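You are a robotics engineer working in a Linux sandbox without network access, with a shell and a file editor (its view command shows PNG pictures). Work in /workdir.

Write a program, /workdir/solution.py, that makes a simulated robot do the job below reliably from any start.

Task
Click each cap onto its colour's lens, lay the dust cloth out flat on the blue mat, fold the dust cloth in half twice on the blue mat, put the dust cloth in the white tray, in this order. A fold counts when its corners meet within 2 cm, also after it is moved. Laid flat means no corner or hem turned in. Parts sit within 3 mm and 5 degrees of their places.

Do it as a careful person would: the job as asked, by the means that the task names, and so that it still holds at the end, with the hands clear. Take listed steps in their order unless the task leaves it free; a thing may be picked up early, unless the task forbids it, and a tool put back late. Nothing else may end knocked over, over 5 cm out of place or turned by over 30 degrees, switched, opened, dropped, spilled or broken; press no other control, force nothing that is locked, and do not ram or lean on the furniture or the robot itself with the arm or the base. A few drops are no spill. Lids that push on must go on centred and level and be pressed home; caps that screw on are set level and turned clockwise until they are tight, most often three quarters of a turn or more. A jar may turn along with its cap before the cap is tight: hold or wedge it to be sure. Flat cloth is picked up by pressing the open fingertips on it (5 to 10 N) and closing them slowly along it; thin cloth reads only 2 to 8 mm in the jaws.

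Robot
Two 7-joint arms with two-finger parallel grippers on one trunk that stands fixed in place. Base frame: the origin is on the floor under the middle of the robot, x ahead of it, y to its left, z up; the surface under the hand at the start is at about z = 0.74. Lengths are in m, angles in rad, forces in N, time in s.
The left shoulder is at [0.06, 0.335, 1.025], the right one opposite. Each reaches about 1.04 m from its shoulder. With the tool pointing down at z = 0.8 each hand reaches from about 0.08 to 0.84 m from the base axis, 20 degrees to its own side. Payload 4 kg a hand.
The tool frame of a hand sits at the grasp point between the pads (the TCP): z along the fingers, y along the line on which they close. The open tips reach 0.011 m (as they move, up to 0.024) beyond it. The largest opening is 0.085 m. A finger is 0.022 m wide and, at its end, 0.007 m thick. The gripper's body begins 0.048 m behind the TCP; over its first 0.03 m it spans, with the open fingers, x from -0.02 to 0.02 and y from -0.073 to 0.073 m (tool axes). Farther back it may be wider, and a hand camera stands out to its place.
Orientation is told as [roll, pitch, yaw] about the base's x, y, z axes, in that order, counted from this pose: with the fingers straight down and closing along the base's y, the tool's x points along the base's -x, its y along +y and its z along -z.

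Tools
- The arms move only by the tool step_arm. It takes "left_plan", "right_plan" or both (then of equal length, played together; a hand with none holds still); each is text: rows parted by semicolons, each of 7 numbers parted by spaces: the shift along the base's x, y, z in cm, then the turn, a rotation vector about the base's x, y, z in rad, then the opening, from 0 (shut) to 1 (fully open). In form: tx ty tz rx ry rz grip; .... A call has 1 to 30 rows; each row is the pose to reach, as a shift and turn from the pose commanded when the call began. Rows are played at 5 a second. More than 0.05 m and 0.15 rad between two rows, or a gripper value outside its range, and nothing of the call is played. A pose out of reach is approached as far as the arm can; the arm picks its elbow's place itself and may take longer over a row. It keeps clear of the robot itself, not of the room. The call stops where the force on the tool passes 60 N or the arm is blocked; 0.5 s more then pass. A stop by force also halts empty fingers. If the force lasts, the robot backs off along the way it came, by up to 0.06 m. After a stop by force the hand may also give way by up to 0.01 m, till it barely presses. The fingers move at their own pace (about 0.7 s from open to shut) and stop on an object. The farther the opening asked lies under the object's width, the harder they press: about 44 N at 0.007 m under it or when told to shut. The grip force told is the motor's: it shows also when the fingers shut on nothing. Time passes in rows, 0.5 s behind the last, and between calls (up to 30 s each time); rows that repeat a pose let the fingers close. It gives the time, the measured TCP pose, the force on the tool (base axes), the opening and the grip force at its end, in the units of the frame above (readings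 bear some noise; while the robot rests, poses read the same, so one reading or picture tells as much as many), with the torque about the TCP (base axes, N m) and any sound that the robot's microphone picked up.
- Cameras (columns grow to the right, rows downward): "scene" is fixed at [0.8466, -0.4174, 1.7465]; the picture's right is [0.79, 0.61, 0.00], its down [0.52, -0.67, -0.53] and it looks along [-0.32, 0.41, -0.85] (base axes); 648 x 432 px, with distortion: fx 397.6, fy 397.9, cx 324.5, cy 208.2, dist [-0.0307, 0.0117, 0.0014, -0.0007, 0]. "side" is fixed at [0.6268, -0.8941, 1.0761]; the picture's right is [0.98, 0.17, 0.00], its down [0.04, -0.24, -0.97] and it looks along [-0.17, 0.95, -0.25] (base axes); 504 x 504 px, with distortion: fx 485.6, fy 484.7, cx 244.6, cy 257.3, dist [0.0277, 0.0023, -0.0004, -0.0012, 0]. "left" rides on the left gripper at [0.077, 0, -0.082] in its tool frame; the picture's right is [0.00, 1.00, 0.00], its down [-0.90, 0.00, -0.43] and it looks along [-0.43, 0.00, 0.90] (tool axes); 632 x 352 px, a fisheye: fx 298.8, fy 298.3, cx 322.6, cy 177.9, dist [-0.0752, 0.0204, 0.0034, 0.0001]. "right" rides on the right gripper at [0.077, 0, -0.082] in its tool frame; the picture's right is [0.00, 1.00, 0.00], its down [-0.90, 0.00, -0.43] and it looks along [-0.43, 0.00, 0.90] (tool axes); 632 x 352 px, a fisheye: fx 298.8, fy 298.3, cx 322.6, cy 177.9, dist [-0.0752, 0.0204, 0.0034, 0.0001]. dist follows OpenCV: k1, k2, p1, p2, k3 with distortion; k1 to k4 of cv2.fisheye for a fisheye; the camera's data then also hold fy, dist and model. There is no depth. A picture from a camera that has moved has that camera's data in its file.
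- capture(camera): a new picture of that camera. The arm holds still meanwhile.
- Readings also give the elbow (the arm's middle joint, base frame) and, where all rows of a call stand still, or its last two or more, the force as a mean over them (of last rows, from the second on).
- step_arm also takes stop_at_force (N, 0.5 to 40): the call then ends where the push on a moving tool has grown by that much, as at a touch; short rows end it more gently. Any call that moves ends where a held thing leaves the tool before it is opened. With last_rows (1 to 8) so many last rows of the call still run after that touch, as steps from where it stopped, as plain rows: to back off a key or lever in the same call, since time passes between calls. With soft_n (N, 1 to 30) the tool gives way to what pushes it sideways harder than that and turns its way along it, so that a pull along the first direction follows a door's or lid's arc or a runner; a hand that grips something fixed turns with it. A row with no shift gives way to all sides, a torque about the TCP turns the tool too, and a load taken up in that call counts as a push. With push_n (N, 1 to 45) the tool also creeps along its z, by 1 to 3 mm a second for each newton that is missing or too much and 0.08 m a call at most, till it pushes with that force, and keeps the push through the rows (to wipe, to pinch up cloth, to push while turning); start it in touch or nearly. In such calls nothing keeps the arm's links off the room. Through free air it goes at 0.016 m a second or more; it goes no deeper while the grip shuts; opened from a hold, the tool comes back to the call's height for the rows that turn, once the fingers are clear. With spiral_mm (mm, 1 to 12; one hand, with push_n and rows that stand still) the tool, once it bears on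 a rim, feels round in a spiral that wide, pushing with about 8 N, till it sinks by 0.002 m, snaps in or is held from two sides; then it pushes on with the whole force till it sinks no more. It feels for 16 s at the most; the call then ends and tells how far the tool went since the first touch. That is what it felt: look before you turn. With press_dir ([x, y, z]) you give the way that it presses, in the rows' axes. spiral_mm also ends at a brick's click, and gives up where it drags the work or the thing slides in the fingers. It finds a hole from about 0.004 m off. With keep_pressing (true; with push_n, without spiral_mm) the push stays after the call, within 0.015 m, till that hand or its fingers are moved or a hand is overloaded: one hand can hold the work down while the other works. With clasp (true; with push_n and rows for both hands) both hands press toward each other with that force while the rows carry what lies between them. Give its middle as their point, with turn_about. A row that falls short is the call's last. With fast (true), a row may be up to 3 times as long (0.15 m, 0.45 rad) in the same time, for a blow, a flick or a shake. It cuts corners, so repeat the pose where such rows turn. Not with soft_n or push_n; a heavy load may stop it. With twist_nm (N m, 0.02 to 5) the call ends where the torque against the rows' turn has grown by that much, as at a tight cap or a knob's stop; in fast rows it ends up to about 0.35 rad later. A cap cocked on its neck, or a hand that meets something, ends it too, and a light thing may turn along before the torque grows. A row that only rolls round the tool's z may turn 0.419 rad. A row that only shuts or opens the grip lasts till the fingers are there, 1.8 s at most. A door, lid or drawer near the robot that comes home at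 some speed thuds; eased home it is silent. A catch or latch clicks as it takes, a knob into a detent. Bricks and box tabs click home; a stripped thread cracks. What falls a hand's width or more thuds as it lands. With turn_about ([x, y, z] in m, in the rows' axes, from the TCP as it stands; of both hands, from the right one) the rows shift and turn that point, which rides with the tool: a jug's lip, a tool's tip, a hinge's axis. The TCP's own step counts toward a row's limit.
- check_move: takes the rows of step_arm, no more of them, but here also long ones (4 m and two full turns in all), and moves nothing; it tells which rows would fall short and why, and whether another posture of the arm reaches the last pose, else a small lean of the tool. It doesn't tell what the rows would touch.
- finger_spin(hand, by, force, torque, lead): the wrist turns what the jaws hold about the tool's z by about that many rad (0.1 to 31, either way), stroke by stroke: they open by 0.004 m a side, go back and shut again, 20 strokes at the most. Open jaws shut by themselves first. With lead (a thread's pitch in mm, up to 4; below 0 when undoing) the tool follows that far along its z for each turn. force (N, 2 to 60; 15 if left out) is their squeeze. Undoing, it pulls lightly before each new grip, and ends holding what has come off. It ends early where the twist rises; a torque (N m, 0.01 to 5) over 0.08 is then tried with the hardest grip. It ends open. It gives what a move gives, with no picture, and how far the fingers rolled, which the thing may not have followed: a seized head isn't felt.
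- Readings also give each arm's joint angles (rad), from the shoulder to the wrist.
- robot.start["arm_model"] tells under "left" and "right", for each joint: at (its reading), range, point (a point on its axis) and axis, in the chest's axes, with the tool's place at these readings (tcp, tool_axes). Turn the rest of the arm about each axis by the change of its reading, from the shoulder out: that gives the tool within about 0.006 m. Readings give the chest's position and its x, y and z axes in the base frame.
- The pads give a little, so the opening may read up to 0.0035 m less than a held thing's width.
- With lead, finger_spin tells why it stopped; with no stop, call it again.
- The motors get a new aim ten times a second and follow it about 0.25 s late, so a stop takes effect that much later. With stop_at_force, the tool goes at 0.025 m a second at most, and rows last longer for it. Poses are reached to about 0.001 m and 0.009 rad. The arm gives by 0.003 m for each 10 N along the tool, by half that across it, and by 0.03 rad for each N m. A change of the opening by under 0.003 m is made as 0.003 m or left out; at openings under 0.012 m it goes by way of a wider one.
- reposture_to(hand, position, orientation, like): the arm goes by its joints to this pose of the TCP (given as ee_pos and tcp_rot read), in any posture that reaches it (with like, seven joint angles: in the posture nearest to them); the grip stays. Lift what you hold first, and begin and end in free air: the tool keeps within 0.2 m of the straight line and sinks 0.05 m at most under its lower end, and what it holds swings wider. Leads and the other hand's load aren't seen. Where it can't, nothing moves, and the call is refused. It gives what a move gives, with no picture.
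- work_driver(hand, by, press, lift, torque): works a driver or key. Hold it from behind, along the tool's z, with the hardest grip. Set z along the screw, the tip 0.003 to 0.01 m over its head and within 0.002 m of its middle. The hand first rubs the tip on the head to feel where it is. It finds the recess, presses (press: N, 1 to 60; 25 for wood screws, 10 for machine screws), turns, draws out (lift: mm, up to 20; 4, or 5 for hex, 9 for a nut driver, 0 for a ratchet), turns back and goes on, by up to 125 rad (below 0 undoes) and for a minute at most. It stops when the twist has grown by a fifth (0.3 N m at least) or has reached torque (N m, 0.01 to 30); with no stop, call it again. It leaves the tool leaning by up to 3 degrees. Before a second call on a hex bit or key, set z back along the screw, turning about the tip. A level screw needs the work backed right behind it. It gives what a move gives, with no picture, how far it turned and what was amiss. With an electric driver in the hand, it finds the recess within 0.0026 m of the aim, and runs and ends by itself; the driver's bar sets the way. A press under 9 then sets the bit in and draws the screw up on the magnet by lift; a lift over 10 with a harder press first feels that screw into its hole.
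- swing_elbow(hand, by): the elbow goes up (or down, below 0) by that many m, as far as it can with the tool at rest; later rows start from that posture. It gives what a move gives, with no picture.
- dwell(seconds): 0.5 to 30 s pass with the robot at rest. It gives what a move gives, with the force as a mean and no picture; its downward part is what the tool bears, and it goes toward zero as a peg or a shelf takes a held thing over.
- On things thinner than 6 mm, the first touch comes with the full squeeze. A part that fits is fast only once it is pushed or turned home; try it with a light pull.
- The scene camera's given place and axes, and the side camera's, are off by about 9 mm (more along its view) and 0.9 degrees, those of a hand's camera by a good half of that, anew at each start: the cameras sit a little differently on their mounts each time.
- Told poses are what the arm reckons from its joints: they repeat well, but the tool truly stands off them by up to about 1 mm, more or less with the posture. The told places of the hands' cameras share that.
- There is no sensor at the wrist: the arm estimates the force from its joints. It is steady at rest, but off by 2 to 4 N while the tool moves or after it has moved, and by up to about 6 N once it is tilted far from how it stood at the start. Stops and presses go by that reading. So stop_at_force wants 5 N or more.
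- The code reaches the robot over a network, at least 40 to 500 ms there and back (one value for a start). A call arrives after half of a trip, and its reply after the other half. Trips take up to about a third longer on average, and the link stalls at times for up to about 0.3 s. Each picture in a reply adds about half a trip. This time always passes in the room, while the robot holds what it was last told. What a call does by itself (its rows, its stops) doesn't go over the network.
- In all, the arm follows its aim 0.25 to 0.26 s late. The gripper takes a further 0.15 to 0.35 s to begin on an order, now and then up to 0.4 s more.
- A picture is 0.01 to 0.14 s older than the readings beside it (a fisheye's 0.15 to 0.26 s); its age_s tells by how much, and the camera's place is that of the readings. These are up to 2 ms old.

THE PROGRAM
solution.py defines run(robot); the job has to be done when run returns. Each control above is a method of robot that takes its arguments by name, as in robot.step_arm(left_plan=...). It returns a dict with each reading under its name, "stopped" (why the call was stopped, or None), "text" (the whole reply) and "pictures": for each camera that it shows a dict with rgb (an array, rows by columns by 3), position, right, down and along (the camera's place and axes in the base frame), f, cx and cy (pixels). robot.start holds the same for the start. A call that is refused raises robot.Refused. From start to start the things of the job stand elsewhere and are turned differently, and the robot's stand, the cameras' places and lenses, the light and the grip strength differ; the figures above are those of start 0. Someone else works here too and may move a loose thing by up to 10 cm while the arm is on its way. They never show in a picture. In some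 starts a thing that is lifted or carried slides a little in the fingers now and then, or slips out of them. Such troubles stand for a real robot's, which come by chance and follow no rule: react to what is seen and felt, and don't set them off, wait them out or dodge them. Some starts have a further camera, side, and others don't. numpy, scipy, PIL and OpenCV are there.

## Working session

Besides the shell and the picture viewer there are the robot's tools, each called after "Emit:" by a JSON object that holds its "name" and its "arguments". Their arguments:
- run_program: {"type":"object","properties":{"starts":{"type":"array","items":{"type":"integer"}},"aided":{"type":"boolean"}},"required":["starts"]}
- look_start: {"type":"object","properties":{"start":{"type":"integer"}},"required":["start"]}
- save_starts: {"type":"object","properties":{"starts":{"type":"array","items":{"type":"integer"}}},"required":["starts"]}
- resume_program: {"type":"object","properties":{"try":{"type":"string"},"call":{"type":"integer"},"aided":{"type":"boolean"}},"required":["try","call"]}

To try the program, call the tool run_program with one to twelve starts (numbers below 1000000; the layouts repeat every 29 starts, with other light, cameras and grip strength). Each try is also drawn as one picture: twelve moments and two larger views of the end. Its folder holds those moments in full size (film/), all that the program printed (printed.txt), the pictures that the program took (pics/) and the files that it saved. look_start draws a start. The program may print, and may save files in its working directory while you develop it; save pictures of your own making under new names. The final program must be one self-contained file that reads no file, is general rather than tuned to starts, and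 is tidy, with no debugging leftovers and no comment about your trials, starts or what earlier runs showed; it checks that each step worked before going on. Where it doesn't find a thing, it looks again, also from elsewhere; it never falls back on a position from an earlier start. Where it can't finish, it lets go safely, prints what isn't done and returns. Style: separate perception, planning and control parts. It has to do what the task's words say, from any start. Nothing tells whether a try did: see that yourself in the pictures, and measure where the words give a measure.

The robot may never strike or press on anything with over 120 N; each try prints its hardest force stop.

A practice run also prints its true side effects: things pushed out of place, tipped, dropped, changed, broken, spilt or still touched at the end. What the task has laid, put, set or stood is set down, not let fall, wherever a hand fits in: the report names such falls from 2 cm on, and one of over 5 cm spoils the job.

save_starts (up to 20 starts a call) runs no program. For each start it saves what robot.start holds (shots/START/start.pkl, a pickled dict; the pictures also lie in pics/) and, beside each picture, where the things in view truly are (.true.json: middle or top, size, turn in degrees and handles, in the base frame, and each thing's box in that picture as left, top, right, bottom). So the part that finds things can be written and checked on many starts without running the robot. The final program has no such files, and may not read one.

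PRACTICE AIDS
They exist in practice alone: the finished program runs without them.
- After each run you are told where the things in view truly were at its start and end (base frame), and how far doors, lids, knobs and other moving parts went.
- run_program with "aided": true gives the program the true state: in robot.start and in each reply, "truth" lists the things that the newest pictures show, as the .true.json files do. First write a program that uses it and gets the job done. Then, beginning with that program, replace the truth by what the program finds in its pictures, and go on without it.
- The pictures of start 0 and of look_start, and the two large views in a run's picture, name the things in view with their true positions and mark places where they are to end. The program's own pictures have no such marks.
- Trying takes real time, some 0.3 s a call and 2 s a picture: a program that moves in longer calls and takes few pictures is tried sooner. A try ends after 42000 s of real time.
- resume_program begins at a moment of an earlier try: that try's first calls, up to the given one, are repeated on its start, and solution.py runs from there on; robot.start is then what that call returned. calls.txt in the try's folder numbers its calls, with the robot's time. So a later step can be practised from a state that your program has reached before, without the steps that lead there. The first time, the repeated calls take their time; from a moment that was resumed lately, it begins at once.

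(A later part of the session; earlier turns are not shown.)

```bash
cd /workdir && cat src/24_clothplan.py
```

```text
# ---------------------------------------------------------------------------
# Planning: where to take hold of the cloth
# ---------------------------------------------------------------------------

SIDE = {"left": 1, "right": -1}
CORNER_INSET = np.array([0.022, 0.013])
CORNER_OPENING = 0.45
# A pinch on the lying cloth: the fingers close at xy, along the edge there.
Nip = namedtuple("Nip", "xy yaw tilt opening")


def overview_pose(hand, mat):
    return Pose(np.array([mat.x - 0.06, mat.y + SIDE[hand] * 0.16, TABLE_Z + 0.33]), tool(SIDE[hand] * np.pi / 2, -0.25), 1)


def aside_pose(hand, mat):
    return Pose(np.array([mat.x - 0.2, SIDE[hand] * 0.45, TABLE_Z + 0.28]), tool(SIDE[hand] * np.pi / 2), 1)


def looking_pose(xy, yaw, height):
    """The pose whose camera looks down on a place, clear of the fingers."""
    return Pose(point(xy + 0.054 * heading(yaw), TABLE_Z + height), tool(yaw, -0.25), 1)


def tray_poses(mat):
    """For each hand, a pose from which its camera sees the table to the left of the mat."""
    beside = mat.middle + [-0.03, mat.width / 2 + 0.14]
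    return {"left": looking_pose(beside, np.pi / 2, 0.3),
            "right": tips_at("right", beside - [0.08, 0.27], 0.27, tool(-np.pi / 2, 0.1), 1)}


def nip_at(hand, xy, yaw, opening):
    """The pinch in reach, both fingertips level, that tilts and turns least from a yaw; None where there is none."""
    options = [(turned, tilt) for turned in (0, -0.17, 0.17, -0.35, 0.35) for tilt in np.arange(-0.75, 0.31, 0.025)]
    for turned, tilt in sorted(options, key=lambda option: 0.35 * abs(option[0]) + abs(option[1])):
        nip = Nip(xy, yaw + turned, tilt, opening)
        if wrist_distance(hand, *nip_pose(nip, 0.04)[:2]) <= WRIST_REACH + 0.005:
            return nip
    return None


def nip_pose(nip, height):
    """The pose with the fingers' lowest edges at a height over the pinch."""
    R = tool(nip.yaw, nip.tilt)
    past = FINGER_HALF_WIDTH * np.clip(nip.tilt / 0.3, -1, 1) * np.cos(nip.tilt) * heading(nip.yaw)
    edge = FINGER_HALF_WIDTH * abs(np.sin(nip.tilt))
    return Pose(point(nip.xy + past, MAT_Z + height + edge) - TIP_AHEAD * R[:, 2], R, nip.opening)


def corner_nip(hand, corner):
    """The pinch at a corner, and the turn that brings its trailing edge round toward the robot."""
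    trailing = corner.ahead if hand == "left" else corner.behind
    xy = corner.xy + CORNER_INSET @ [heading(trailing), heading(trailing + SIDE[hand] * np.pi / 2)]
    swing = wrap(np.pi - trailing)

    def room(nip):
        first = winding(hand, nip_pose(nip, 0))
        last = winding(hand, Pose(np.array([0.6, SIDE[hand] * 0.13, 0.85]), tool(nip.yaw + swing), 0))
        return min(abs(wrap(first)), abs(wrap(last)), 0.5) - max(nip.tilt, 0) - 9 * (abs(last - first + swing) > np.pi) - 0.01 * first

    nips = [nip for way in (1, -1) if (nip := nip_at(hand, xy, trailing + way * np.pi / 2, CORNER_OPENING))]
    if not nips:
        return None
    nip = max(nips, key=room)
    return nip._replace(tilt=min(nip.tilt, -0.3)) if hand == "left" else nip, swing


def short_edge(corners):
    """The two corners, by hand, that most likely end one short edge of the cloth, and can be held uncrossed."""
    pairs = []
    for right in corners:
        for left in corners:
            way = left.xy - right.xy
            span, across = np.linalg.norm(way), azimuth(way)
            if 0.11 < span < CLOTH_SIZE[1] + 0.015 and corner_nip("left", left) and corner_nip("right", right):
                twist = abs(wrap(right.ahead - across)) + abs(wrap(left.behind - across - np.pi))
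                crossed = max(0, abs(wrap(across - np.pi / 2)) - 1.6)
                pairs.append((left.flaw + right.flaw + twist + 5 * crossed, len(pairs), {"left": left, "right": right}))
    DEBUG["pairs"] = [round(p[0], 2) for p in sorted(pairs)]  # DEV
    return min(pairs)[2] if pairs else None


# ---------------------------------------------------------------------------
# Planning: ways for the held cloth
# ---------------------------------------------------------------------------

class SpreadPlan:
    """Hangs the cloth by two corners in front of the table and draws it over the edge on to the mat."""

    def __init__(self, corners, mat):
        self.nips, self.swings = ({hand: corner_nip(hand, corners[hand])[k] for hand in HANDS} for k in (0, 1))
        self.origin = np.array([mat.x - mat.length / 2, np.clip(0, mat.y - 0.04, mat.y + 0.04)])
        self.across = azimuth(corners["left"].xy - corners["right"].xy)

    def making_room(self, hand):
        """Where the hand that has its corner waits, leaning away from the other corner."""
        nip = self.nips[hand]
        toward = self.across + (np.pi if hand == "left" else 0)
        return tips_at(hand, nip.xy, 0.03, leaned(tool(nip.yaw), toward, 0.45))

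    def both(self, ahead, height, lean, grip=0.0, share=1.0, half_span=CLOTH_SIZE[1] / 2 - CORNER_INSET[1] - 0.003):
        across = heading(np.pi / 2 + (1 - share) * wrap(self.across - np.pi / 2))
        return {hand: tips_at(hand, self.origin + [ahead, 0] + SIDE[hand] * half_span * across, height,
                              leaned(tool(self.nips[hand].yaw + share * self.swings[hand]), 0, lean), grip)
                for hand in HANDS}

    def hang(self):
        return [self.both(0.13, 0.18, 0, share=0.6, half_span=0.12), self.both(0.03, 0.36, -0.25), self.both(-0.045, 0.36, -0.3)]

    def lay(self):
        return [self.both(-0.045, 0.30, -0.3), self.both(0.025, 0.28, -0.15), self.both(0.265, 0.06, 0.25),
                self.both(0.325, 0.025, 0.3), self.both(0.36, 0.006, 0.3)]

    def release(self):
        """Opens, and strokes the corners out with the rear fingers."""
        return [self.both(0.373, 0.006, 0.3, 0.3), self.both(0.415, 0.004, 0.3, 0.3), self.both(0.425, 0.05, 0.3, 0.3)]


def loose_end(outline, mat, toward):
    """A hand, and its pinch on the part of the cloth that juts out farthest toward an azimuth."""
    inner = outline.chart.xy[outline.depths > min(0.02, 0.7 * outline.depths.max())]
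    for xy in inner[np.argsort(-inner @ heading(toward))][::50]:
        hand = "left" if xy[1] > mat.y else "right"
        if xy[0] > mat.x - mat.length / 2 + 0.015 and (nip := nip_at(hand, xy, SIDE[hand] * np.pi / 2, CORNER_OPENING)):
            return hand, nip
    raise Trouble("no part of the cloth is in reach")


def trailing_way(hand, pose, mat):
    """Lets the cloth hang out from one hand, and trails it down across the mat."""
    R = tool(azimuth(-pose.R[:, 0]))
    stops = [(tips_of(pose)[:2] - mat.middle, 0.36), ([-0.05, -0.1 * SIDE[hand]], 0.4), ([0.02, 0.17 * SIDE[hand]], 0.015)]
    return [{hand: tips_at(hand, mat.middle + xy, height, R)} for xy, height in stops]


def palm_pose(hand, xy, height):
    """The pose whose shut fingertips press on the cloth to slide it."""
    return tips_at(hand, xy, height, leaned(tool(SIDE[hand] * np.pi / 2), 0, 0.3))


def unrolling_stroke(hand, sheet):
    """The stroke that draws a far corner of the lying cloth inward, so that what is turned under there rolls out."""
    return [sheet.middle + ([sheet.length / 2, sheet.width / 2] - np.array(inset)) * [1, SIDE[hand]] @ sheet.axes
            for inset in ((0.055, 0.045), (0.12, 0.095))]


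def stretching_strokes(sheet, outline, mat):
    """Strokes that draw the two far corners out till the cloth lies taut."""
    near, far = ({hand: outline.border[np.argmax(outline.border @ ([end, SIDE[hand]] @ sheet.axes))] for hand in HANDS}
                 for end in (-1, 1))
    x = min(max(xy[0] for xy in near.values()) + CLOTH_SIZE[0] + 0.012, mat.x + mat.length / 2 - 0.008)
    y = np.mean([xy[1] for xy in (*near.values(), *far.values())])
    insets = {hand: np.array([0.011, SIDE[hand] * 0.017]) @ sheet.axes for hand in HANDS}
    return {hand: (far[hand] - insets[hand], [x, y + SIDE[hand] * (CLOTH_SIZE[1] / 2 + 0.001)] - insets[hand]) for hand in HANDS}


EDGE_INSET = 0.02
EDGE_OPENING = 0.5
FOLD_YAW = np.radians(20)
OVERHANG = 0.033


class FirstFoldPlan:
    """Lifts the cloth by the middles of its long edges, so that it hangs in halves, and lays it down aslant.

    The two left corners end up just over the table's edge, where a finger can get under both.
    """

    def __init__(self, corners, mat, table_edge):
        near_right, far_right, far_left, near_left = corners
        self.nips = {}
        for hand, near, far in (("left", near_left, far_left), ("right", near_right, far_right)):
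            yaw = azimuth(far - near) + SIDE[hand] * np.pi / 2
            self.nips[hand] = nip_at(hand, (near + far) / 2 - EDGE_INSET * heading(yaw), yaw, EDGE_OPENING)
        self.half_span = np.linalg.norm(self.nips["left"].xy - self.nips["right"].xy) / 2 - 0.001
        overhanging = np.array([table_edge - OVERHANG, min(0.15, mat.y + 0.17)])
        self.goal = Rectangle(*(overhanging + HALF_SIZE * [0.5, -0.5] @ Rectangle(0, 0, FOLD_YAW, 0, 0).axes), FOLD_YAW, *HALF_SIZE)

    def both(self, ahead, height, lean, grip=0.0):
        crease = self.goal.length / 2 - 0.0235 + ahead
        return {hand: tips_at(hand, self.goal.middle + np.array([crease, SIDE[hand] * self.half_span]) @ self.goal.axes, height,
                              leaned(tool(FOLD_YAW + SIDE[hand] * np.pi / 2), FOLD_YAW, -lean), grip) for hand in HANDS}

    def hang(self):
        return [self.both(0, 0.2, 0.1), self.both(-0.27, 0.2, 0.25), self.both(-0.26, 0.14, 0.25)]

    def lay(self):
        return [self.both(-0.056, 0.04, 0.3), self.both(0, 0.01, 0.45)]

    def release(self):
        return [{"right": self.both(*stop, 0.45, 0.3)["right"]} for stop in ((0, 0.012), (0.025, 0.05))]


SCOOP_INSET = 0.016
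SCOOP_LEAN = 1.35
SCOOP_OPENING = 0.6
SCOOP_LOSS = 0.019
LANDING_LEAN = 0.7
# Shares of the way across, and the hands' heights there: low enough not to peel the cloth past its middle.
FLIP_ARC = ([0, 0.025, 0.1, 0.25, 0.4, 0.6, 0.8, 0.95], [0.01, 0.045, 0.078, 0.102, 0.095, 0.07, 0.045, 0.03])


class SecondFoldPlan:
    """The right hand takes the overhanging corners and turns them over; the left, still on the crease, goes along."""

    def __init__(self, half, table_edge):
        self.half = half
        self.along, self.across = half.axes
        side = half.corners[3] - SCOOP_INSET * self.across
        self.spot = side + self.along * (table_edge - 0.01 - side[0]) / self.along[0]
        self.overhang = (self.spot - side) @ self.along

    def axes(self, lean, roll=0.0):
        return turn(self.half.yaw * UP) @ leaned(tool(np.pi / 2 - roll), 0, lean)

    def lower_finger_at(self, back, z, R, grip=SCOOP_OPENING):
        upward = R[:, 1] * np.sign(R[2, 1])
        tip = point(self.spot - back * self.along, z)
        return {"right": Pose(tip + upward * grip * FULL_OPENING / 2 - tip_ahead(grip) * R[:, 2], R, grip)}

    def approach(self):
        level = self.axes(SCOOP_LEAN)
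        return [{"right": tips_at("right", [0.45, self.spot[1] - 0.1], 0.17, tool(-np.pi / 2), SCOOP_OPENING)},
                self.lower_finger_at(0.01, TABLE_Z + 0.12, self.axes(0.9, np.pi)),
                {"right": Pose(point(self.spot - 0.03 * self.along, TABLE_Z + 0.12), self.axes(1.0, np.pi / 2), SCOOP_OPENING)},
                self.lower_finger_at(0.03, TABLE_Z + 0.08, self.axes(1.1)), self.lower_finger_at(0.04, TABLE_Z + 0.02, level),
                self.lower_finger_at(0.035, TABLE_Z - 0.031, level), self.lower_finger_at(0, TABLE_Z - 0.031, level)]

    def scoop(self):
        level = self.axes(SCOOP_LEAN)
        return [self.lower_finger_at(0.002, TABLE_Z - 0.005, level),
                *(self.lower_finger_at(0.003, TABLE_Z + 0.008, level, grip) for grip in (0.4, 0.25, 0.1, 0, 0, 0))]

    def over(self, held, lower, share, height):
        """Both hands a share of the way from where they held the upper corners to over the two lower ones."""
        side = Rectangle(0, 0, azimuth(lower["left"] - lower["right"]), 0, 0)
        span = (held["left"] - held["right"]) @ self.along - 0.002
        inserted = self.overhang - SCOOP_LOSS
        landings = {"right": [inserted, 0.026], "left": [inserted + span, EDGE_INSET]}
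        right, left = (held[hand] + share * (lower["right"] + landings[hand] @ side.axes - held[hand]) for hand in landings)
        roll = min(np.pi, 1.2 * np.arccos(1 - 2 * share))
        R = self.axes(max(LANDING_LEAN, SCOOP_LEAN - 0.3 * roll), roll)
        return {"right": Pose(point(right, MAT_Z + 0.003 + height) - TIP_AHEAD * R[:, 2], R, 0),
                "left": tips_at("left", left, height - 0.02 * np.sin(roll),
                                leaned(tool(self.half.yaw + np.pi / 2 + roll), self.half.yaw, -0.45))}

    def flip(self, held):
        lower = dict(zip(("right", "left"), self.half.corners))
        return [self.over(held, lower, share, np.interp(share, *FLIP_ARC)) for share in (1 - np.cos(np.linspace(0, 2.7, 21))) / 2]

    def land(self, held, lower):
        return [self.over(held, lower, 1, height) for height in (0.026, 0.011)]

    def release(self, poses):
        """The right hand slips off while the left one still holds the edge taut."""
        left, right = poses["left"], poses["right"]._replace(grip=0.12)
        return [{"right": right}, {"right": right._replace(p=right.p + point(-0.035 * self.along, 0.006))},
                *({"left": tips_at("left", tips_of(left)[:2] + out * self.along, height, left.R, 0.3)}
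                  for out, height in ((0, 0.012), (0.025, 0.05)))]


CLAMP_INSET = 0.028
CLAMP_OPENING = 0.6


class StowPlan:
    """The left hand clamps the folded cloth at its last crease and draws it over the wall into the tray."""

    def __init__(self, folded):
        across = folded.axes[1]
        self.yaw = folded.yaw + np.pi
        self.lead = folded.width / 2 - CLAMP_INSET
        self.spot = folded.middle + self.lead * across
        self.shift = -CLAMP_OPENING * FULL_OPENING / 2 * across
        self.nip = nip_at("left", self.spot - self.shift, self.yaw, CLAMP_OPENING)
        self.across = across

    @staticmethod
    def at(tray, ahead, height, grip=0.0):
        return {"left": tips_at("left", tray.middle + ahead * tray.axes[1], height, tool(tray.yaw + np.pi), grip)}

    def carry(self, tray):
        """The way to just before the tray's wall; none for a cloth that is there already."""
        ahead = (self.spot - tray.middle) @ tray.axes[1]
        return [{"left": tips_at("left", self.spot + 0.03 * self.across, 0.04, tool(self.yaw))},
                *(self.at(tray, *stop) for stop in ((-0.26, 0.05), (-0.16, 0.075)) if stop[0] > ahead)]

    def lower(self, tray):
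        return [self.at(tray, 0, 0.07), self.at(tray, self.lead - 0.015, 0.055), self.at(tray, self.lead + 0.012, 0.015)]

    def release(self, tray):
        return [self.at(tray, self.lead + 0.012, 0.015, 0.2), self.at(tray, self.lead + 0.015, 0.06, 0.2)]
```

```bash
cd /workdir && cat src/50_clothjob.py
```

```text
# ---------------------------------------------------------------------------
# Control: the cloth
# ---------------------------------------------------------------------------

PLEAT_WIDTHS = (0.00175, 0.0045)
CLOTH_TRIES = 12


class ClothWork:
    """Both hands spread the cloth, fold it twice and put it in the tray."""

    def __init__(self, arms, site):
        self.arms, self.site, self.mat = arms, site, site.mat
        self.tray = None
        self.folds = 0
        self.spreads = 0
        self.shakes = 0

    def finish(self):
        """Goes on from wherever a trouble has left the cloth; tells whether it lies folded in the tray."""
        for _ in range(CLOTH_TRIES):
            try:
                if self.folds < 2:
                    self.fold_again(self.fold_once(*self.lay_flat()))
                self.stow()
                return True
            except Trouble as trouble:
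                print(f"cloth: {trouble}")
                log("TROUBLE", trouble); log_cloth(self.arms, "then")  # DEV
                self.let_go()
        return False

    def lift(self, hands, height):
        self.arms.follow([{hand: pose._replace(p=pose.p + height * UP) for hand in hands if (pose := self.arms.pose(hand))}])

    def rise(self):
        """Lifts the hands that are near the table."""
        low = [hand for hand in HANDS if self.arms.pose(hand).p[2] < TABLE_Z + 0.12]
        if low:
            self.lift(low, 0.07)

    def slip_off(self, hand):
        """Opens a hand and draws it back along its fingers."""
        pose = self.arms.pose(hand)
        pose = pose._replace(grip=max(pose.grip, 0.3))
        back = pose._replace(p=pose.p - 0.045 * pose.R[:, 2])
        self.arms.follow([{hand: pose}, {hand: back}, {hand: back._replace(p=point(back.p, max(back.p[2], TABLE_Z + 0.16)))}])

    def let_go(self):
        """Sets down what the hands hold, and takes them clear."""
        aloft = [hand for hand in HANDS if self.arms.holds(hand) and tips_of(self.arms.pose(hand))[2] > MAT_Z + 0.05]
        for hand in HANDS:
            if hand not in aloft[:1]:
                self.slip_off(hand)
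        for hand in sorted(HANDS, key=lambda hand: -SIDE[hand] * self.arms.pose(hand).p[1]):
            if hand not in aloft[:1]:
                self.arms.straighten(hand, aside_pose(hand, self.mat))
        for hand in aloft[:1]:
            self.trail(hand)

    def trail(self, hand):
        self.arms.follow(trailing_way(hand, self.arms.pose(hand), self.mat), step=0.035)
        self.slip_off(hand)
        self.folds = 0

    def carry(self, ways, step):
        """Moves the held cloth, and checks that the hands still have it."""
        self.arms.follow(ways, step=step)
        if not all(self.arms.holds(hand) for hand in ways[0]):
            raise Trouble("it has left the fingers")

    def look_over(self):
        """Lifts both hands over the mat and takes their pictures."""
        self.rise()
        self.arms.travel({hand: overview_pose(hand, self.mat) for hand in HANDS})
        views = self.arms.look(*HANDS)
        log_cloth(self.arms, "overview")  # DEV
        return views

    def overview(self):
        """The cloth's outline; once it has been on its way to the tray, it is looked for there too."""
        views = self.look_over()
        return Outline(views + [self.look_at_tray("left")] if self.tray else views, self.mat)

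    def pinch(self, nips, outline, radius, shift=np.zeros(2)):
        """Presses the open fingertips on the cloth, if it still lies as it did, closes them along it and lifts it a little."""
        self.arms.travel({hand: nip_pose(nip, 0.05) for hand, nip in nips.items()})
        self.arms.follow([{hand: nip_pose(nip, 0.004) for hand, nip in nips.items()}], stop_at_force=15)
        if not all(outline.matches(view, nip.xy, radius) for view, nip in zip(self.arms.look(*nips), nips.values())):
            log(" match", DEBUG["match"])  # DEV
            raise Trouble("it has been moved")
        poses = {hand: self.arms.pose(hand) for hand in nips}
        shares = [0, 0, *(np.linspace(0.2, 1, 5) if shift.any() else [1]), 1]
        self.arms.play({hand: [Pose(pose.p + share * point(shift, 0), pose.R, pose.grip * (1 - share)) for share in shares]
                        for hand, pose in poses.items()}, push_n=7, press_dir=DOWNWARD)
        self.lift(nips, 0.025)
        log(" pinch", DEBUG["match"], ["%.2f %.2f" % (nip.yaw, nip.tilt) for nip in nips.values()], [rel_near(self.arms, hand) for hand in nips])  # DEV

    def has_pleat(self, hand):
        return PLEAT_WIDTHS[0] < self.arms.width(hand) < PLEAT_WIDTHS[1]

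    def unpinch(self, nips):
        """Sets the pleats down and opens the fingers along the cloth, which smooths them out."""
        self.arms.follow([{hand: nip_pose(nip, 0.003)._replace(grip=0) for hand, nip in nips.items()}])
        self.arms.play({hand: [self.arms.pose(hand)._replace(grip=share * nip.opening) for share in (0, 0, 1)]
                        for hand, nip in nips.items()}, push_n=5, press_dir=DOWNWARD)
        self.lift(nips, 0.04)

    def take_corner(self, hand, corner, outline):
        """Pinches a corner, looking for it anew after each miss; gives the corner as it was taken."""
        for _ in range(4):
            nip = corner_nip(hand, corner)[0]
            self.pinch({hand: nip}, outline, 0.05)
            if self.has_pleat(hand):
                return corner
            self.unpinch({hand: nip})
            self.arms.follow([{hand: nip_pose(nip, 0.13)._replace(grip=1)}])
            outline = Outline(self.arms.look(hand), self.mat)
            corner = outline.corner_near(corner.xy, 0.035)
            log(" again", corner and (corner.xy, corner.flaw)); log_cloth(self.arms, "again")  # DEV
            if corner is None or corner_nip(hand, corner) is None:
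                break
        raise Trouble("the fingers got no hold of a corner")

    def spread(self, outline, corners):
        self.spreads += 1
        corners["right"] = self.take_corner("right", corners["right"], outline)
        self.arms.follow([{"right": SpreadPlan(corners, self.mat).making_room("right")}])
        corners["left"] = self.take_corner("left", corners["left"], outline)
        plan = SpreadPlan(corners, self.mat)
        self.carry(plan.hang(), 0.04)
        self.arms.follow(plan.lay(), step=0.025)
        log(" laid", [rel_near(self.arms, hand) for hand in HANDS])  # DEV
        self.arms.follow(plan.release(), step=0.012)

    def shake_out(self, outline):
        """Undoes folds and tangles, each time from another side, so that other corners show."""
        hand, nip = loose_end(outline, self.mat, -2.0 + 2.4 * self.shakes)
        self.shakes += 1
        self.arms.travel({other: aside_pose(other, self.mat) for other in HANDS if other != hand})
        self.pinch({hand: nip}, outline, 0.05)
        if not self.arms.holds(hand):
            raise Trouble("the fingers closed on nothing")
        self.trail(hand)
        self.spreads = 0

    def stroke(self, strokes):
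        """Presses the shut fingertips on the cloth and slides it over the mat."""
        self.arms.travel({hand: palm_pose(hand, start, 0.05) for hand, (start, _) in strokes.items()})
        self.arms.follow([{hand: palm_pose(hand, start, 0.004) for hand, (start, _) in strokes.items()}])
        self.arms.play({hand: [palm_pose(hand, start + share * (end - start), 0.004) for share in (0, 0, *np.linspace(0, 1, 13))]
                        for hand, (start, end) in strokes.items()}, push_n=6, press_dir=DOWNWARD)
        log(" stroke", list(strokes.values()), [(self.arms.force(hand) / 1000, tips_of(self.arms.pose(hand))) for hand in strokes])  # DEV
        self.lift(strokes, 0.03)

    def smooth(self, outline):
        sheet = outline.sheet(CLOTH_SIZE)
        for hand in HANDS:
            self.stroke({hand: unrolling_stroke(hand, sheet)})
            outline = self.overview()
        self.stroke(stretching_strokes(sheet, outline, self.mat))

    def lay_flat(self):
        """Works on the cloth till it lies flat; gives its outline and its corners."""
        smoothed = 0
        for _ in range(8):
            outline = self.overview()
            corners = outline.flat_corners()
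            log("flat?", corners is not None, DEBUG["flat"], "area %.3f" % (outline.area / CLOTH_SIZE.prod()))  # DEV
            if corners is not None:
                self.folds = self.spreads = 0
                return outline, corners
            smoothed = smoothed + 1 if outline.area > 0.9 * CLOTH_SIZE.prod() and smoothed < 2 else 0
            if smoothed:
                self.smooth(outline)
            elif self.folds == 0 and self.spreads < 3 and (corners := short_edge(outline.corners())):
                log("spread", DEBUG["pairs"], [k.xy for k in corners.values()])  # DEV
                self.spread(outline, corners)
            else:
                self.shake_out(outline)
        raise Trouble("it does not lie flat")

    def pinch_middles(self, nips, outline, outward):
        """Pinches the middles of edges, and checks that as much cloth lies on either side of each hand."""
        self.pinch(nips, outline, 0.2)
        for view, hand in zip(self.arms.look(*nips), nips):
            off = to_middle(cloth_rim(view, self.mat), tips_of(self.arms.pose(hand))[:2], outward[hand])
            log(" off", hand, off, DEBUG["ends"])  # DEV
            if not self.has_pleat(hand) or off is not None and np.linalg.norm(off) > 0.0045:
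                self.unpinch(nips)
                raise Trouble("the fingers missed the middle of an edge")

    def fold_once(self, outline, corners):
        """Leaves the left hand on the crease; gives the rectangle of the halved cloth."""
        plan = FirstFoldPlan(corners, self.mat, self.site.table_edge)
        self.pinch_middles(plan.nips, outline, {hand: nip.yaw for hand, nip in plan.nips.items()})
        self.folds = 1
        self.carry(plan.hang(), 0.03)
        self.carry(plan.lay(), 0.025)
        self.arms.follow(plan.release(), step=0.03)
        self.lift(["right"], 0.08)
        self.arms.travel({"right": looking_pose(plan.goal.middle - 0.03 * plan.goal.axes[1], FOLD_YAW + np.pi, 0.26)})
        return self.halved(plan.goal)

    def halved(self, goal):
        outline, beyond = Outline(self.arms.look("right"), self.mat), self.site.table_edge + 0.005
        half = outline.sheet(HALF_SIZE, goal, beyond)
        log_cloth(self.arms, "half"); log("half", np.array(half), outline.fits(half, HALF_SIZE, beyond), DEBUG["fits"])  # DEV
        if not outline.fits(half, HALF_SIZE, beyond):
            raise Trouble("the first fold is askew")
        return half

    def fold_again(self, half):
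        plan = SecondFoldPlan(half, self.site.table_edge)
        first, *others = plan.approach()
        self.arms.travel(first)
        self.arms.follow(others)
        self.arms.follow(plan.scoop(), step=0.006)
        log(" scoop overhang", plan.overhang, rel_near(self.arms, "right"))  # DEV
        if not self.has_pleat("right"):
            raise Trouble("the fingers did not get both corners")
        held = {hand: tips_of(self.arms.pose(hand))[:2] for hand in HANDS}
        self.carry(plan.flip(held), 0.045)
        lower = {hand: outermost(view, half.corners[end], [2 * end - 1, -1] @ half.axes)
                 for hand, end, view in zip(HANDS, (1, 0), self.arms.look(*HANDS))}
        log(" lower moved", [(lower[hand] - half.corners[end]) @ half.axes.T for hand, end in zip(HANDS, (1, 0))])  # DEV
        landing = plan.land(held, lower)
        self.arms.follow(landing, step=0.015)
        log_stack(self.arms, "landed", lower)  # DEV
        self.arms.follow(plan.release(landing[-1]), step=0.015)
        self.folds = 2
        self.rise()
        self.arms.travel({"left": overview_pose("left", self.mat)})
        self.lift(["right"], 0.08)
        self.arms.straighten("right", overview_pose("right", self.mat))
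        log_stack(self.arms, "released", lower)  # DEV

    def quartered(self, outline):
        """The rectangle of the twice folded cloth."""
        folded = outline.sheet(QUARTER_SIZE)
        log("folded", np.array(folded), "area %.3f" % (4 * outline.area / np.prod(CLOTH_SIZE)), outline.fits(folded, QUARTER_SIZE), DEBUG["fits"])  # DEV
        if not outline.fits(folded, QUARTER_SIZE):
            self.folds = 1
            raise Trouble("the second fold is askew")
        return folded

    def note_tray(self, hand, view, least):
        """Keeps the tray's place if a view confirms at least that share of its outline."""
        tray, confirmed = find_tray(view, self.site.mats[hand])
        log("tray", hand, tray and np.array(tray), confirmed, truth(self.arms.reading).get("white tray", {}).get("top"))  # DEV
        if confirmed >= least:
            self.tray = tray

    def look_at_tray(self, hand):
        self.arms.travel({other: aside_pose(other, self.mat) for other in HANDS if other != hand})
        self.arms.travel({hand: tray_poses(self.mat)[hand]})
        view = self.arms.look(hand)[0]
        self.note_tray(hand, view, 0.7)
        return view

    def stow(self):
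        outline = self.overview()
        plan = StowPlan(self.quartered(outline))
        for hand in HANDS:
            if self.tray is None:
                self.look_at_tray(hand)
        if self.tray is None:
            raise Trouble("the tray is not in sight")
        self.arms.travel({"right": aside_pose("right", self.mat)})
        self.pinch({"left": plan.nip}, outline, 0.15, plan.shift)
        if not self.arms.holds("left"):
            raise Trouble("the fingers missed the crease")
        self.carry(plan.carry(self.tray), 0.03)
        self.note_tray("left", self.arms.look("left")[0], 0.5)
        self.arms.follow(plan.lower(self.tray), step=0.03)
        self.arms.follow(plan.release(self.tray))
        self.rise()
        outline = Outline([self.look_at_tray("left")], self.mat)
        log_cloth(self.arms, "stowed"); log("in tray", self.tray.outside(outline.border).max())  # DEV
        self.quartered(outline)
        if self.tray.outside(outline.border).max() > -0.002:
            raise Trouble("it is not all inside the tray")
```

```bash
cd /workdir && cat src/20_kin.py src/30_arms.py src/35_site.py src/21_survey.py src/90_dev.py exp/a2.py mk.sh
```

```text
# ---------------------------------------------------------------------------
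# Planning: hand poses
# ---------------------------------------------------------------------------

TOOL_DOWN = np.diag([-1.0, 1.0, -1.0])
SHOULDER = {"left": np.array([0.06, 0.335, 1.025]), "right": np.array([0.06, -0.335, 1.025])}
UPPER_ARM, FOREARM = 0.42, 0.315
WRIST_BACK = 0.309
WRIST_REACH = 0.718
WRIST_SLACK = 0.2
TIP_AHEAD = 0.024
FINGER_HALF_WIDTH = 0.011
FULL_OPENING = 0.085
# Balls (x, y, z, radius) in the tool frame that enclose a hand, its camera and its wrist.
HAND_BALLS = np.array([
    [0, 0, 0.008, 0.016], [0, 0.035, -0.035, 0.022], [0, -0.035, -0.035, 0.022],
    [0, 0.045, -0.07, 0.022], [0, -0.045, -0.07, 0.022], [0, 0, -0.11, 0.042],
    [0, 0, -0.16, 0.042], [0, 0, -0.21, 0.042], [0, 0, -0.26, 0.046], [0, 0, -0.309, 0.058],
    [0.085, 0, -0.098, 0.024], [0.058, 0.03, -0.155, 0.025], [0.058, -0.03, -0.155, 0.025],
    [-0.04, 0, -0.11, 0.026]])


def tool(yaw, tilt=0.0):
    """Tool axes at a yaw; a positive tilt points the fingers away from the camera's side."""
    return turn(yaw * UP) @ turn([0, -tilt, 0]) @ TOOL_DOWN


def leaned(R, toward, angle):
    """The axes R leaned so that the fingers point toward an azimuth."""
    return turn(angle * np.array([np.sin(toward), -np.cos(toward), 0])) @ R


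def wrist_distance(hand, tcp, R):
    return np.linalg.norm(tcp - WRIST_BACK * R[:, 2] - SHOULDER[hand])


def in_reach(hand, tips, R, limit=WRIST_REACH):
    """R, leaned about the fingertips as little as the arm's reach demands."""
    axis = unit(np.cross(R[:, 2], tips - SHOULDER[hand]))
    for angle in np.arange(0, 1.6, 0.01):
        leaning = turn(angle * axis) @ R
        if wrist_distance(hand, tips - TIP_AHEAD * leaning[:, 2], leaning) <= limit:
            return leaning
    return leaning


def tip_ahead(grip):
    """How far the fingertips reach beyond the TCP at an opening."""
    return TIP_AHEAD - 0.013 * grip ** 2


def tips_of(pose):
    return pose.p + TIP_AHEAD * pose.R[:, 2]


def tips_at(hand, xy, height, R, grip=0.0, floor=MAT_Z, limit=WRIST_REACH):
    """The pose with the shut fingertips over xy, their lowest edge at a height over the floor."""
    R = in_reach(hand, point(xy, floor + height), R, limit)
    edge = FINGER_HALF_WIDTH * abs(R[2, 0]) + 0.007 * abs(R[2, 1])
    return Pose(point(xy, floor + height + edge) - TIP_AHEAD * R[:, 2], R, grip)


def balls(pose):
    return pose.p + HAND_BALLS[:, :3] @ pose.R.T


def hand_gap(first, second):
    """The clearance between two hands."""
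    apart = np.linalg.norm(balls(first)[:, None] - balls(second)[None], axis=2)
    return float((apart - HAND_BALLS[:, 3, None] - HAND_BALLS[None, :, 3]).min())


def swing_and_roll(first, second):
    """The turn that aligns two tools' fingers, and the roll about the fingers that then remains."""
    axis = np.cross(first[:, 2], second[:, 2])
    swing = axis * np.arctan2(np.linalg.norm(axis), first[:, 2] @ second[:, 2]) / max(np.linalg.norm(axis), 1e-9)
    rest = (turn(swing) @ first).T @ second
    return swing, float(np.arctan2(rest[1, 0], rest[0, 0]))


def between(first, second, share, roll=None):
    swing, shortest = swing_and_roll(first.R, second.R)
    R = turn(share * swing) @ first.R @ turn(share * (shortest if roll is None else roll) * UP)
    return Pose(first.p + share * (second.p - first.p), R, second.grip)


def winding(hand, pose):
    """How far a pose rolls the wrist from its stop (0 to 2 pi), where the camera faces the raised elbow."""
    wrist = pose.p - WRIST_BACK * pose.R[:, 2]
    way = unit(wrist - SHOULDER[hand])
    span = min(np.linalg.norm(wrist - SHOULDER[hand]), UPPER_ARM + FOREARM)
    along = (UPPER_ARM ** 2 - FOREARM ** 2 + span ** 2) / (2 * span)
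    elbow = SHOULDER[hand] + along * way + np.sqrt(max(UPPER_ARM ** 2 - along ** 2, 0)) * unit(UP - way * way[2])
    return -azimuth((elbow - wrist) @ pose.R) % (2 * np.pi)


# ---------------------------------------------------------------------------
# Control: the arms
# ---------------------------------------------------------------------------

EMPTY_WIDTH = 0.001
USUAL_POSTURE = [0, 0.5, 0, 1.4, 0, 1.3, 0]


class Arms:
    """Plays absolute poses on the robot and keeps its newest readings."""

    def __init__(self, robot):
        self.robot = robot
        self.reading = robot.start
        self.snaps = 0
        self.mounts = {camera: np.zeros(6) for camera in robot.start["pictures"]}
        self.grip = {hand: min(1.0, robot.start[hand + "_width"] / FULL_OPENING) for hand in HANDS}

    def pose(self, hand):
        R = Rotation.from_euler("xyz", self.reading[hand + "_tcp_rot"]).as_matrix() @ TOOL_DOWN
        return Pose(np.array(self.reading[hand + "_ee_pos"], float), R, self.grip[hand])

    def width(self, hand):
        return self.reading[hand + "_width"]

    def force(self, hand):  # DEV
        return np.array(self.reading[hand + "_force"], float)  # DEV
  # DEV
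    def note(self, reading):
        self.reading = reading
        self.snaps += any(line.startswith("heard") and ("snap" in line or "click" in line)
                          for line in reading["text"].splitlines())
        return reading

    def holds(self, hand):
        return self.grip[hand] == 0 and self.width(hand) > EMPTY_WIDTH

    def send(self, rows, options):
        plans = {}
        for hand, poses in rows.items():
            now = self.pose(hand)
            plans[hand + "_plan"] = "; ".join(
                " ".join("%.4f" % value for value in [*(100 * (pose.p - now.p)), *turn_between(now.R, pose.R), pose.grip])
                for pose in poses)
        try:
            self.note(self.robot.step_arm(**plans, **options))
        except self.robot.Refused as refusal:
            raise Trouble(f"a move was refused: {refusal}") from refusal
        log_step(self, rows, options)  # DEV
        return self.reading["stopped"] or ""

    def play(self, rows, **options):
        """Plays rows of poses, a list for each hand, to their end or to a touch that the options wait for."""
        count = max(len(poses) for poses in rows.values())
        rows = {hand: poses + poses[-1:] * (count - len(poses)) for hand, poses in rows.items()}
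        first = 0
        while first < count:
            part = {hand: poses[first:first + 30] for hand, poses in rows.items()}
            stopped = self.send(part, options)
            last_row = re.search(r"in row (\d+)", stopped)
            played = int(last_row[1]) if last_row else min(30, count - first)
            first += played
            self.grip.update({hand: poses[played - 1].grip for hand, poses in part.items()})
            missed = max(np.linalg.norm(self.pose(hand).p - poses[played - 1].p) for hand, poses in part.items())
            if "blocked" in stopped or "its limit" in stopped or "out of reach" in self.reading["text"] and missed > 0.008:
                raise Trouble("an arm could not go on")
            if stopped and "left the tool" not in stopped:
                return

    def follow(self, ways, step=0.045, swing=0.14, **options):
        """Moves through waypoints, each a dict of poses by hand."""
        now = {hand: self.pose(hand) for way in ways for hand in way}
        rows = {hand: [] for hand in now}
        for way in ways:
            goal = {**now, **way}
            count = int(np.ceil(max(
                max(np.linalg.norm(goal[hand].p - now[hand].p) / step,
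                    np.linalg.norm(turn_between(now[hand].R, goal[hand].R)) / swing, 1) for hand in now)))
            for hand in now:
                rows[hand] += [between(now[hand], goal[hand], k / count) for k in range(1, count + 1)]
            now = goal
        self.play(rows, **options)

    def winding(self, hand):
        model = self.robot.start["arm_model"][hand]
        return np.pi + np.sign(np.dot(model["axis"][6], model["tool_axes"][2])) * self.reading[hand + "_joint angles"][6]

    def travel(self, goals, **options):
        """Moves through free air, rolling each wrist the way round that keeps it off its stop."""
        rolls = {}
        for hand, goal in goals.items():
            shortest = swing_and_roll(self.pose(hand).R, goal.R)[1]
            wound, wanted = self.winding(hand), winding(hand, goal)
            rolls[hand] = wanted - wound + wrap(shortest - wanted + wound)
            if abs(wrap(wanted)) < WRIST_SLACK and -WRIST_SLACK < wound + shortest < 2 * np.pi + 2 * WRIST_SLACK:
                rolls[hand] = shortest
        count = max(int(np.ceil(max(
            np.linalg.norm(goal.p - self.pose(hand).p) / 0.045, 1,
            np.hypot(np.linalg.norm(swing_and_roll(self.pose(hand).R, goal.R)[0]), rolls[hand]) / 0.14)))
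            for hand, goal in goals.items())
        self.play({hand: [between(self.pose(hand), goal, k / count, rolls[hand]) for k in range(1, count + 1)]
                   for hand, goal in goals.items()}, **options)

    def straighten(self, hand, goal):
        """Goes to a pose by the joints, so that shoulder and wrist end up bent the usual way round, far from their ends."""
        angles = Rotation.from_matrix(goal.R @ TOOL_DOWN).as_euler("xyz")
        try:
            self.note(self.robot.reposture_to(hand=hand, position=goal.p.tolist(), orientation=angles.tolist(), like=USUAL_POSTURE))
        except self.robot.Refused:
            log("straighten refused")  # DEV
            self.travel({hand: goal})
        log("straighten", self.reading["time_s"], str(self.reading[hand + "_joint angles"]))  # DEV

    def unflip(self, hand):
        """Turns a shoulder that stands bent over backward, and so near a joint's end, the usual way round."""
        joints = np.array(self.reading[hand + "_joint angles"])
        if joints[1] < 0:
            joints[:3] = wrap(joints[0] + np.pi), -joints[1], wrap(joints[2] + np.pi)
            self.note(self.robot.reposture_to(hand=hand, position=self.reading[hand + "_ee_pos"],
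                                              orientation=self.reading[hand + "_tcp_rot"], like=joints.tolist()))
            log("unflip", self.reading["time_s"], str(self.reading[hand + "_joint angles"]))  # DEV

    def look(self, *cameras):
        """Pictures taken once the arms have come to rest."""
        self.note(self.robot.dwell(seconds=0.5))
        return [View(self.robot.capture(camera=camera)["pictures"][camera], self.mounts[camera]) for camera in cameras]

# ---------------------------------------------------------------------------
# Control: looking round
# ---------------------------------------------------------------------------

class Site:
    """The fixed things of the workplace, measured from several sides by both hand cameras."""

    def __init__(self, arms):
        self.arms = arms
        self.views = {hand: [View(arms.robot.start["pictures"][hand], arms.mounts[hand])] for hand in HANDS}
        for hand in HANDS:
            if arms.reading[hand + "_joint angles"][1] < 0:
                arms.straighten(hand, arms.pose(hand))
        self.mat = self.first_sight_of_mat()
        self.visit(survey_poses(self.mat))
        self.mats = {hand: calibrate(self.views[hand], self.mat) for hand in HANDS}
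        self.mat = Rectangle(*np.mean(list(self.mats.values()), 0))
        self.table_edge = table_front(self.views["right"], self.mats["right"]) or table_front(self.views["left"], self.mats["left"])

    def visit(self, poses):
        """Takes a picture from each pose, in the order that rolls the wrists least."""
        ordered = {hand: sorted(stops, key=lambda pose: abs(winding(hand, pose) - self.arms.winding(hand)))
                   for hand, stops in poses.items()}
        for stop in zip(*ordered.values()):
            self.arms.travel(dict(zip(ordered, stop)))
            for hand, view in zip(ordered, self.arms.look(*ordered)):
                self.views[hand].append(view)

    def first_sight_of_mat(self):
        try:
            return rough_mat([self.views[hand][0] for hand in HANDS])
        except Trouble:
            self.visit({hand: [Pose(np.array([0.5, side * 0.2, 1.1]), tool(side * 0.4), 1)]
                        for hand, side in zip(HANDS, (1, -1))})
            return rough_mat([self.views[hand][-1] for hand in HANDS])


def survey_poses(mat):
    """For each hand, poses that show its side of the mat, and what stands there, from four sides."""
    front = mat.x - mat.length / 2
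    stops = {"left": [(0.12, -0.05, 0.20, 0.6), (0.18, -0.05, 0.29, np.pi / 2),
                      (0.15, -0.01, 0.19, np.pi), (0.15, 0.05, 0.28, 4.5)],
             "right": [(0.16, 0.075, 0.25, -0.7), (0.20, 0.115, 0.17, -np.pi / 2),
                       (0.20, 0.035, 0.25, np.pi), (0.19, 0.035, 0.18, np.pi / 2)]}
    return {hand: [Pose(np.array([front + ahead, mat.y + side * (mat.width / 2 + out), TABLE_Z + height]), tool(yaw), 1)
                   for ahead, out, height, yaw in stops[hand]] for hand, side in zip(HANDS, (1, -1))}


def search_poses(mat, near):
    """Poses from which the right hand looks for a lost thing: round a place first, then farther afield."""
    front = mat.x - mat.length / 2
    side = mat.y - mat.width / 2
    places = [near, near, (front + 0.2, side - 0.1), (front + 0.1, side - 0.3), (front + 0.15, side + 0.1)]
    yaws = [-np.pi / 2, np.pi / 2, np.pi, -np.pi / 2, -np.pi / 2]
    return [Pose(np.array([np.clip(x, front, front + 0.2), y, TABLE_Z + 0.24]), tool(yaw), 1) for (x, y), yaw in zip(places, yaws)]


import time as _time
_T=[_time.time()]
QUIET=[True]
def log_step(A,rows,options):
    r=A.reading; gap=min(hand_gap(*[rows[h][k] if h in rows else A.pose(h) for h in HANDS]) for k in range(len(next(iter(rows.values())))))
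    odd=['GAP %.3f'%gap]*(gap<0.015)+[l[:150] for l in r['text'].split('\n') if 'out of reach' in l or l.startswith('heard') and 'snap' not in l]
    for h in rows:
        j=r[h+'_joint angles']
        if j[1]<0.2 or abs(j[0])>1.8 or abs(j[6])>2.95: odd.append('%s joints %s'%(h,j))
    if QUIET[0] and not odd and (not r['stopped'] or 'spiral_mm' in options or 'left the tool' in r['stopped']): return
    log('  STEP t=%.1f'%r['time_s'],(r['stopped'] or '')[:110],odd or '',' | '.join('%s %s F%s w%.4f'%(h[0],r[h+'_ee_pos'],r[h+'_force'],r[h+'_width']) for h in rows))
def truth(r):
    return {t['name']:t for t in (r.get('truth') or [])}
def true_corners(A,show=True):
    c=truth(A.reading).get('dust cloth')
    if not c: return None
    k=np.array(c['own_corners'])
    if show: print('  CLOTH',c['own_corners'],c['lies_open'],c['top_z'],{f'{i}{j}':int(round(1000*np.linalg.norm(k[i]-k[j]))) for i in range(4) for j in range(i)})
    return k
def pinch(A,tg,g0=0.55,force=7,n=10,shift=None,g1=0):
    A.follow([{h:tips_at(h,xy,0.035,R,g0) for h,(xy,R) in tg.items()},{h:tips_at(h,xy,0.002,R,g0) for h,(xy,R) in tg.items()}])
    rows={}
    for h in tg:
        p=A.pose(h); s=shift[h] if shift else np.zeros(3)
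        rows[h]=[p]*2+[Pose(p.p+s*k/n,p.R,g0+(g1-g0)*k/n) for k in range(1,n+1)]+[Pose(p.p+s,p.R,g1)]
    return A.play(rows,push_n=force)
def chk(A,hand,poses):
    now=A.pose(hand)
    plan="; ".join(" ".join("%.4f"%v for v in [*(100*(p.p-now.p)),*turn_between(now.R,p.R),p.grip]) for p in poses)
    t=A.robot.check_move(**{hand+'_plan':plan})['text']
    return 'ok' if t.startswith('every') else t[26:200]
def lower_tip_at(p,R,grip):
    w=grip*FULL_OPENING; n=R[:,1]*np.sign(R[2,1])
    return Pose(np.array(p)+n*w/2-(TIP_AHEAD-0.013*grip**2)*R[:,2],R,grip)

np.set_printoptions(precision=4,suppress=True,legacy='1.25')
def _fmt(a):
    if isinstance(a,(float,np.floating)): return '%.4f'%a
    if isinstance(a,np.ndarray): return '['+' '.join('%.0f'%(1000*x) if abs(x)>0.02 else '%.1f'%(1000*x) for x in a.ravel())+']'
    if isinstance(a,(tuple,list)): return '('+' '.join(_fmt(x) for x in a)+')'
    return str(a)
_LOG=[None]
def log(*a):
    if _LOG[0] is None: _LOG[0]=open('log.txt','w')
    _LOG[0].write(' '.join(_fmt(x) for x in a)+'\n'); _LOG[0].flush()
def true_cap(A,c):
    t=truth(A.reading).get(c+' lens cap'); return t and (np.array(t['centre']),t['tilt'])
def log_cloth(A,tag):
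    c=truth(A.reading).get('dust cloth')
    if not c: return None
    k=np.array(c['own_corners']); d={f'{i}{j}':int(round(1000*np.linalg.norm(k[i]-k[j]))) for i in range(4) for j in range(i)}
    near=' '.join('%s:%d'%(a,b) for a,b in d.items() if b<100)
    log(' CLOTH',tag,'t%.0f'%A.reading['time_s'],*(k[:2] if near.count(':')>1 else k),near,'open %.2f'%c['lies_open'],'top %.3f'%c['top_z'])
    return k
def rel(A,hand,p):
    q=A.pose(hand); return (p-tips_of(q))@q.R
def rel_near(A,hand):
    k=true_corners(A,0)
    if k is None: return ''
    t=tips_of(A.pose(hand)); i=np.linalg.norm(k-t,axis=1).argmin(); return ('%s c%d w%.1f'%(hand[0],i,1000*A.width(hand)),rel(A,hand,k[i]))
def true_ends(A,hand):
    k=true_corners(A,0)
    if k is None: return ''
    t=tips_of(A.pose(hand)); i=np.argsort(np.abs(k[:,1]-t[1]))[:2]
    return [rel(A,hand,k[j]) for j in i]
def save_site(A,S):
    import pickle
    pickle.dump(dict(mounts=A.mounts,mat=tuple(S.mat),mats={h:tuple(m) for h,m in S.mats.items()},edge=S.table_edge,model=A.robot.start['arm_model']),open('site.pkl','wb'))
def load_site(robot,name):
    import pickle
    d=pickle.load(open(f'/workdir/runs/{name}/site.pkl','rb')); robot.start.setdefault('pictures',{}); robot.start['arm_model']=d['model']
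    A=Arms(robot); A.mounts=d['mounts']; S=Site.__new__(Site); S.arms=A; S.mat=Rectangle(*d['mat']); S.mats={h:Rectangle(*m) for h,m in d['mats'].items()}; S.table_edge=d['edge']
    for h in HANDS:
        if A.width(h)<0.007: A.grip[h]=0
    return A,S
def resumed(robot):
    import glob,pickle,os
    t=robot.start['time_s']; p=np.array(robot.start['left_ee_pos'])
    found=[f for f in sorted(glob.glob('/workdir/runs/*_start*/site.pkl'))[-40:] if os.path.exists(f[:-8]+'calls.txt') and any(l.split()[3]=='dwell' and abs(float(l.split()[1])-t)<0.06 for l in open(f[:-8]+'calls.txt') if len(l.split())>3)
           and abs(pickle.load(open(f,'rb'))['mat'][1]-truth(robot.start)['blue mat']['top'][1])<0.01]
    log('site',t,[f.split('/')[-2] for f in found]); A,S=load_site(robot,found[0].split('/')[-2]); save_site(A,S); return A,S
def variant(options):
    import os
    f='/workdir/exp/counter'; k=int(open(f).read()); open(f,'w').write(str(k+1)); v=options[k%len(options)]; log('VARIANT',k,v); return v
def log_stack(A,tag,lower):
    k=true_corners(A,0)
    if k is not None: log(' ',tag,*((k[:,:2]-lower['right'])@Rectangle(0,0,azimuth(lower['left']-lower['right']),0,0).axes.T))
CLOTH_TRIES=3
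def run(robot):
    A=Arms(robot); S=Site(A); save_site(A,S); W=ClothWork(A,S)
    log('DONE',W.finish())
#!/bin/bash
# mk.sh exp.py : library + experiment -> solution.py
cd /workdir; cat src/[0-8]*.py src/90_dev.py $1 > solution.py; python3 -m py_compile solution.py
```

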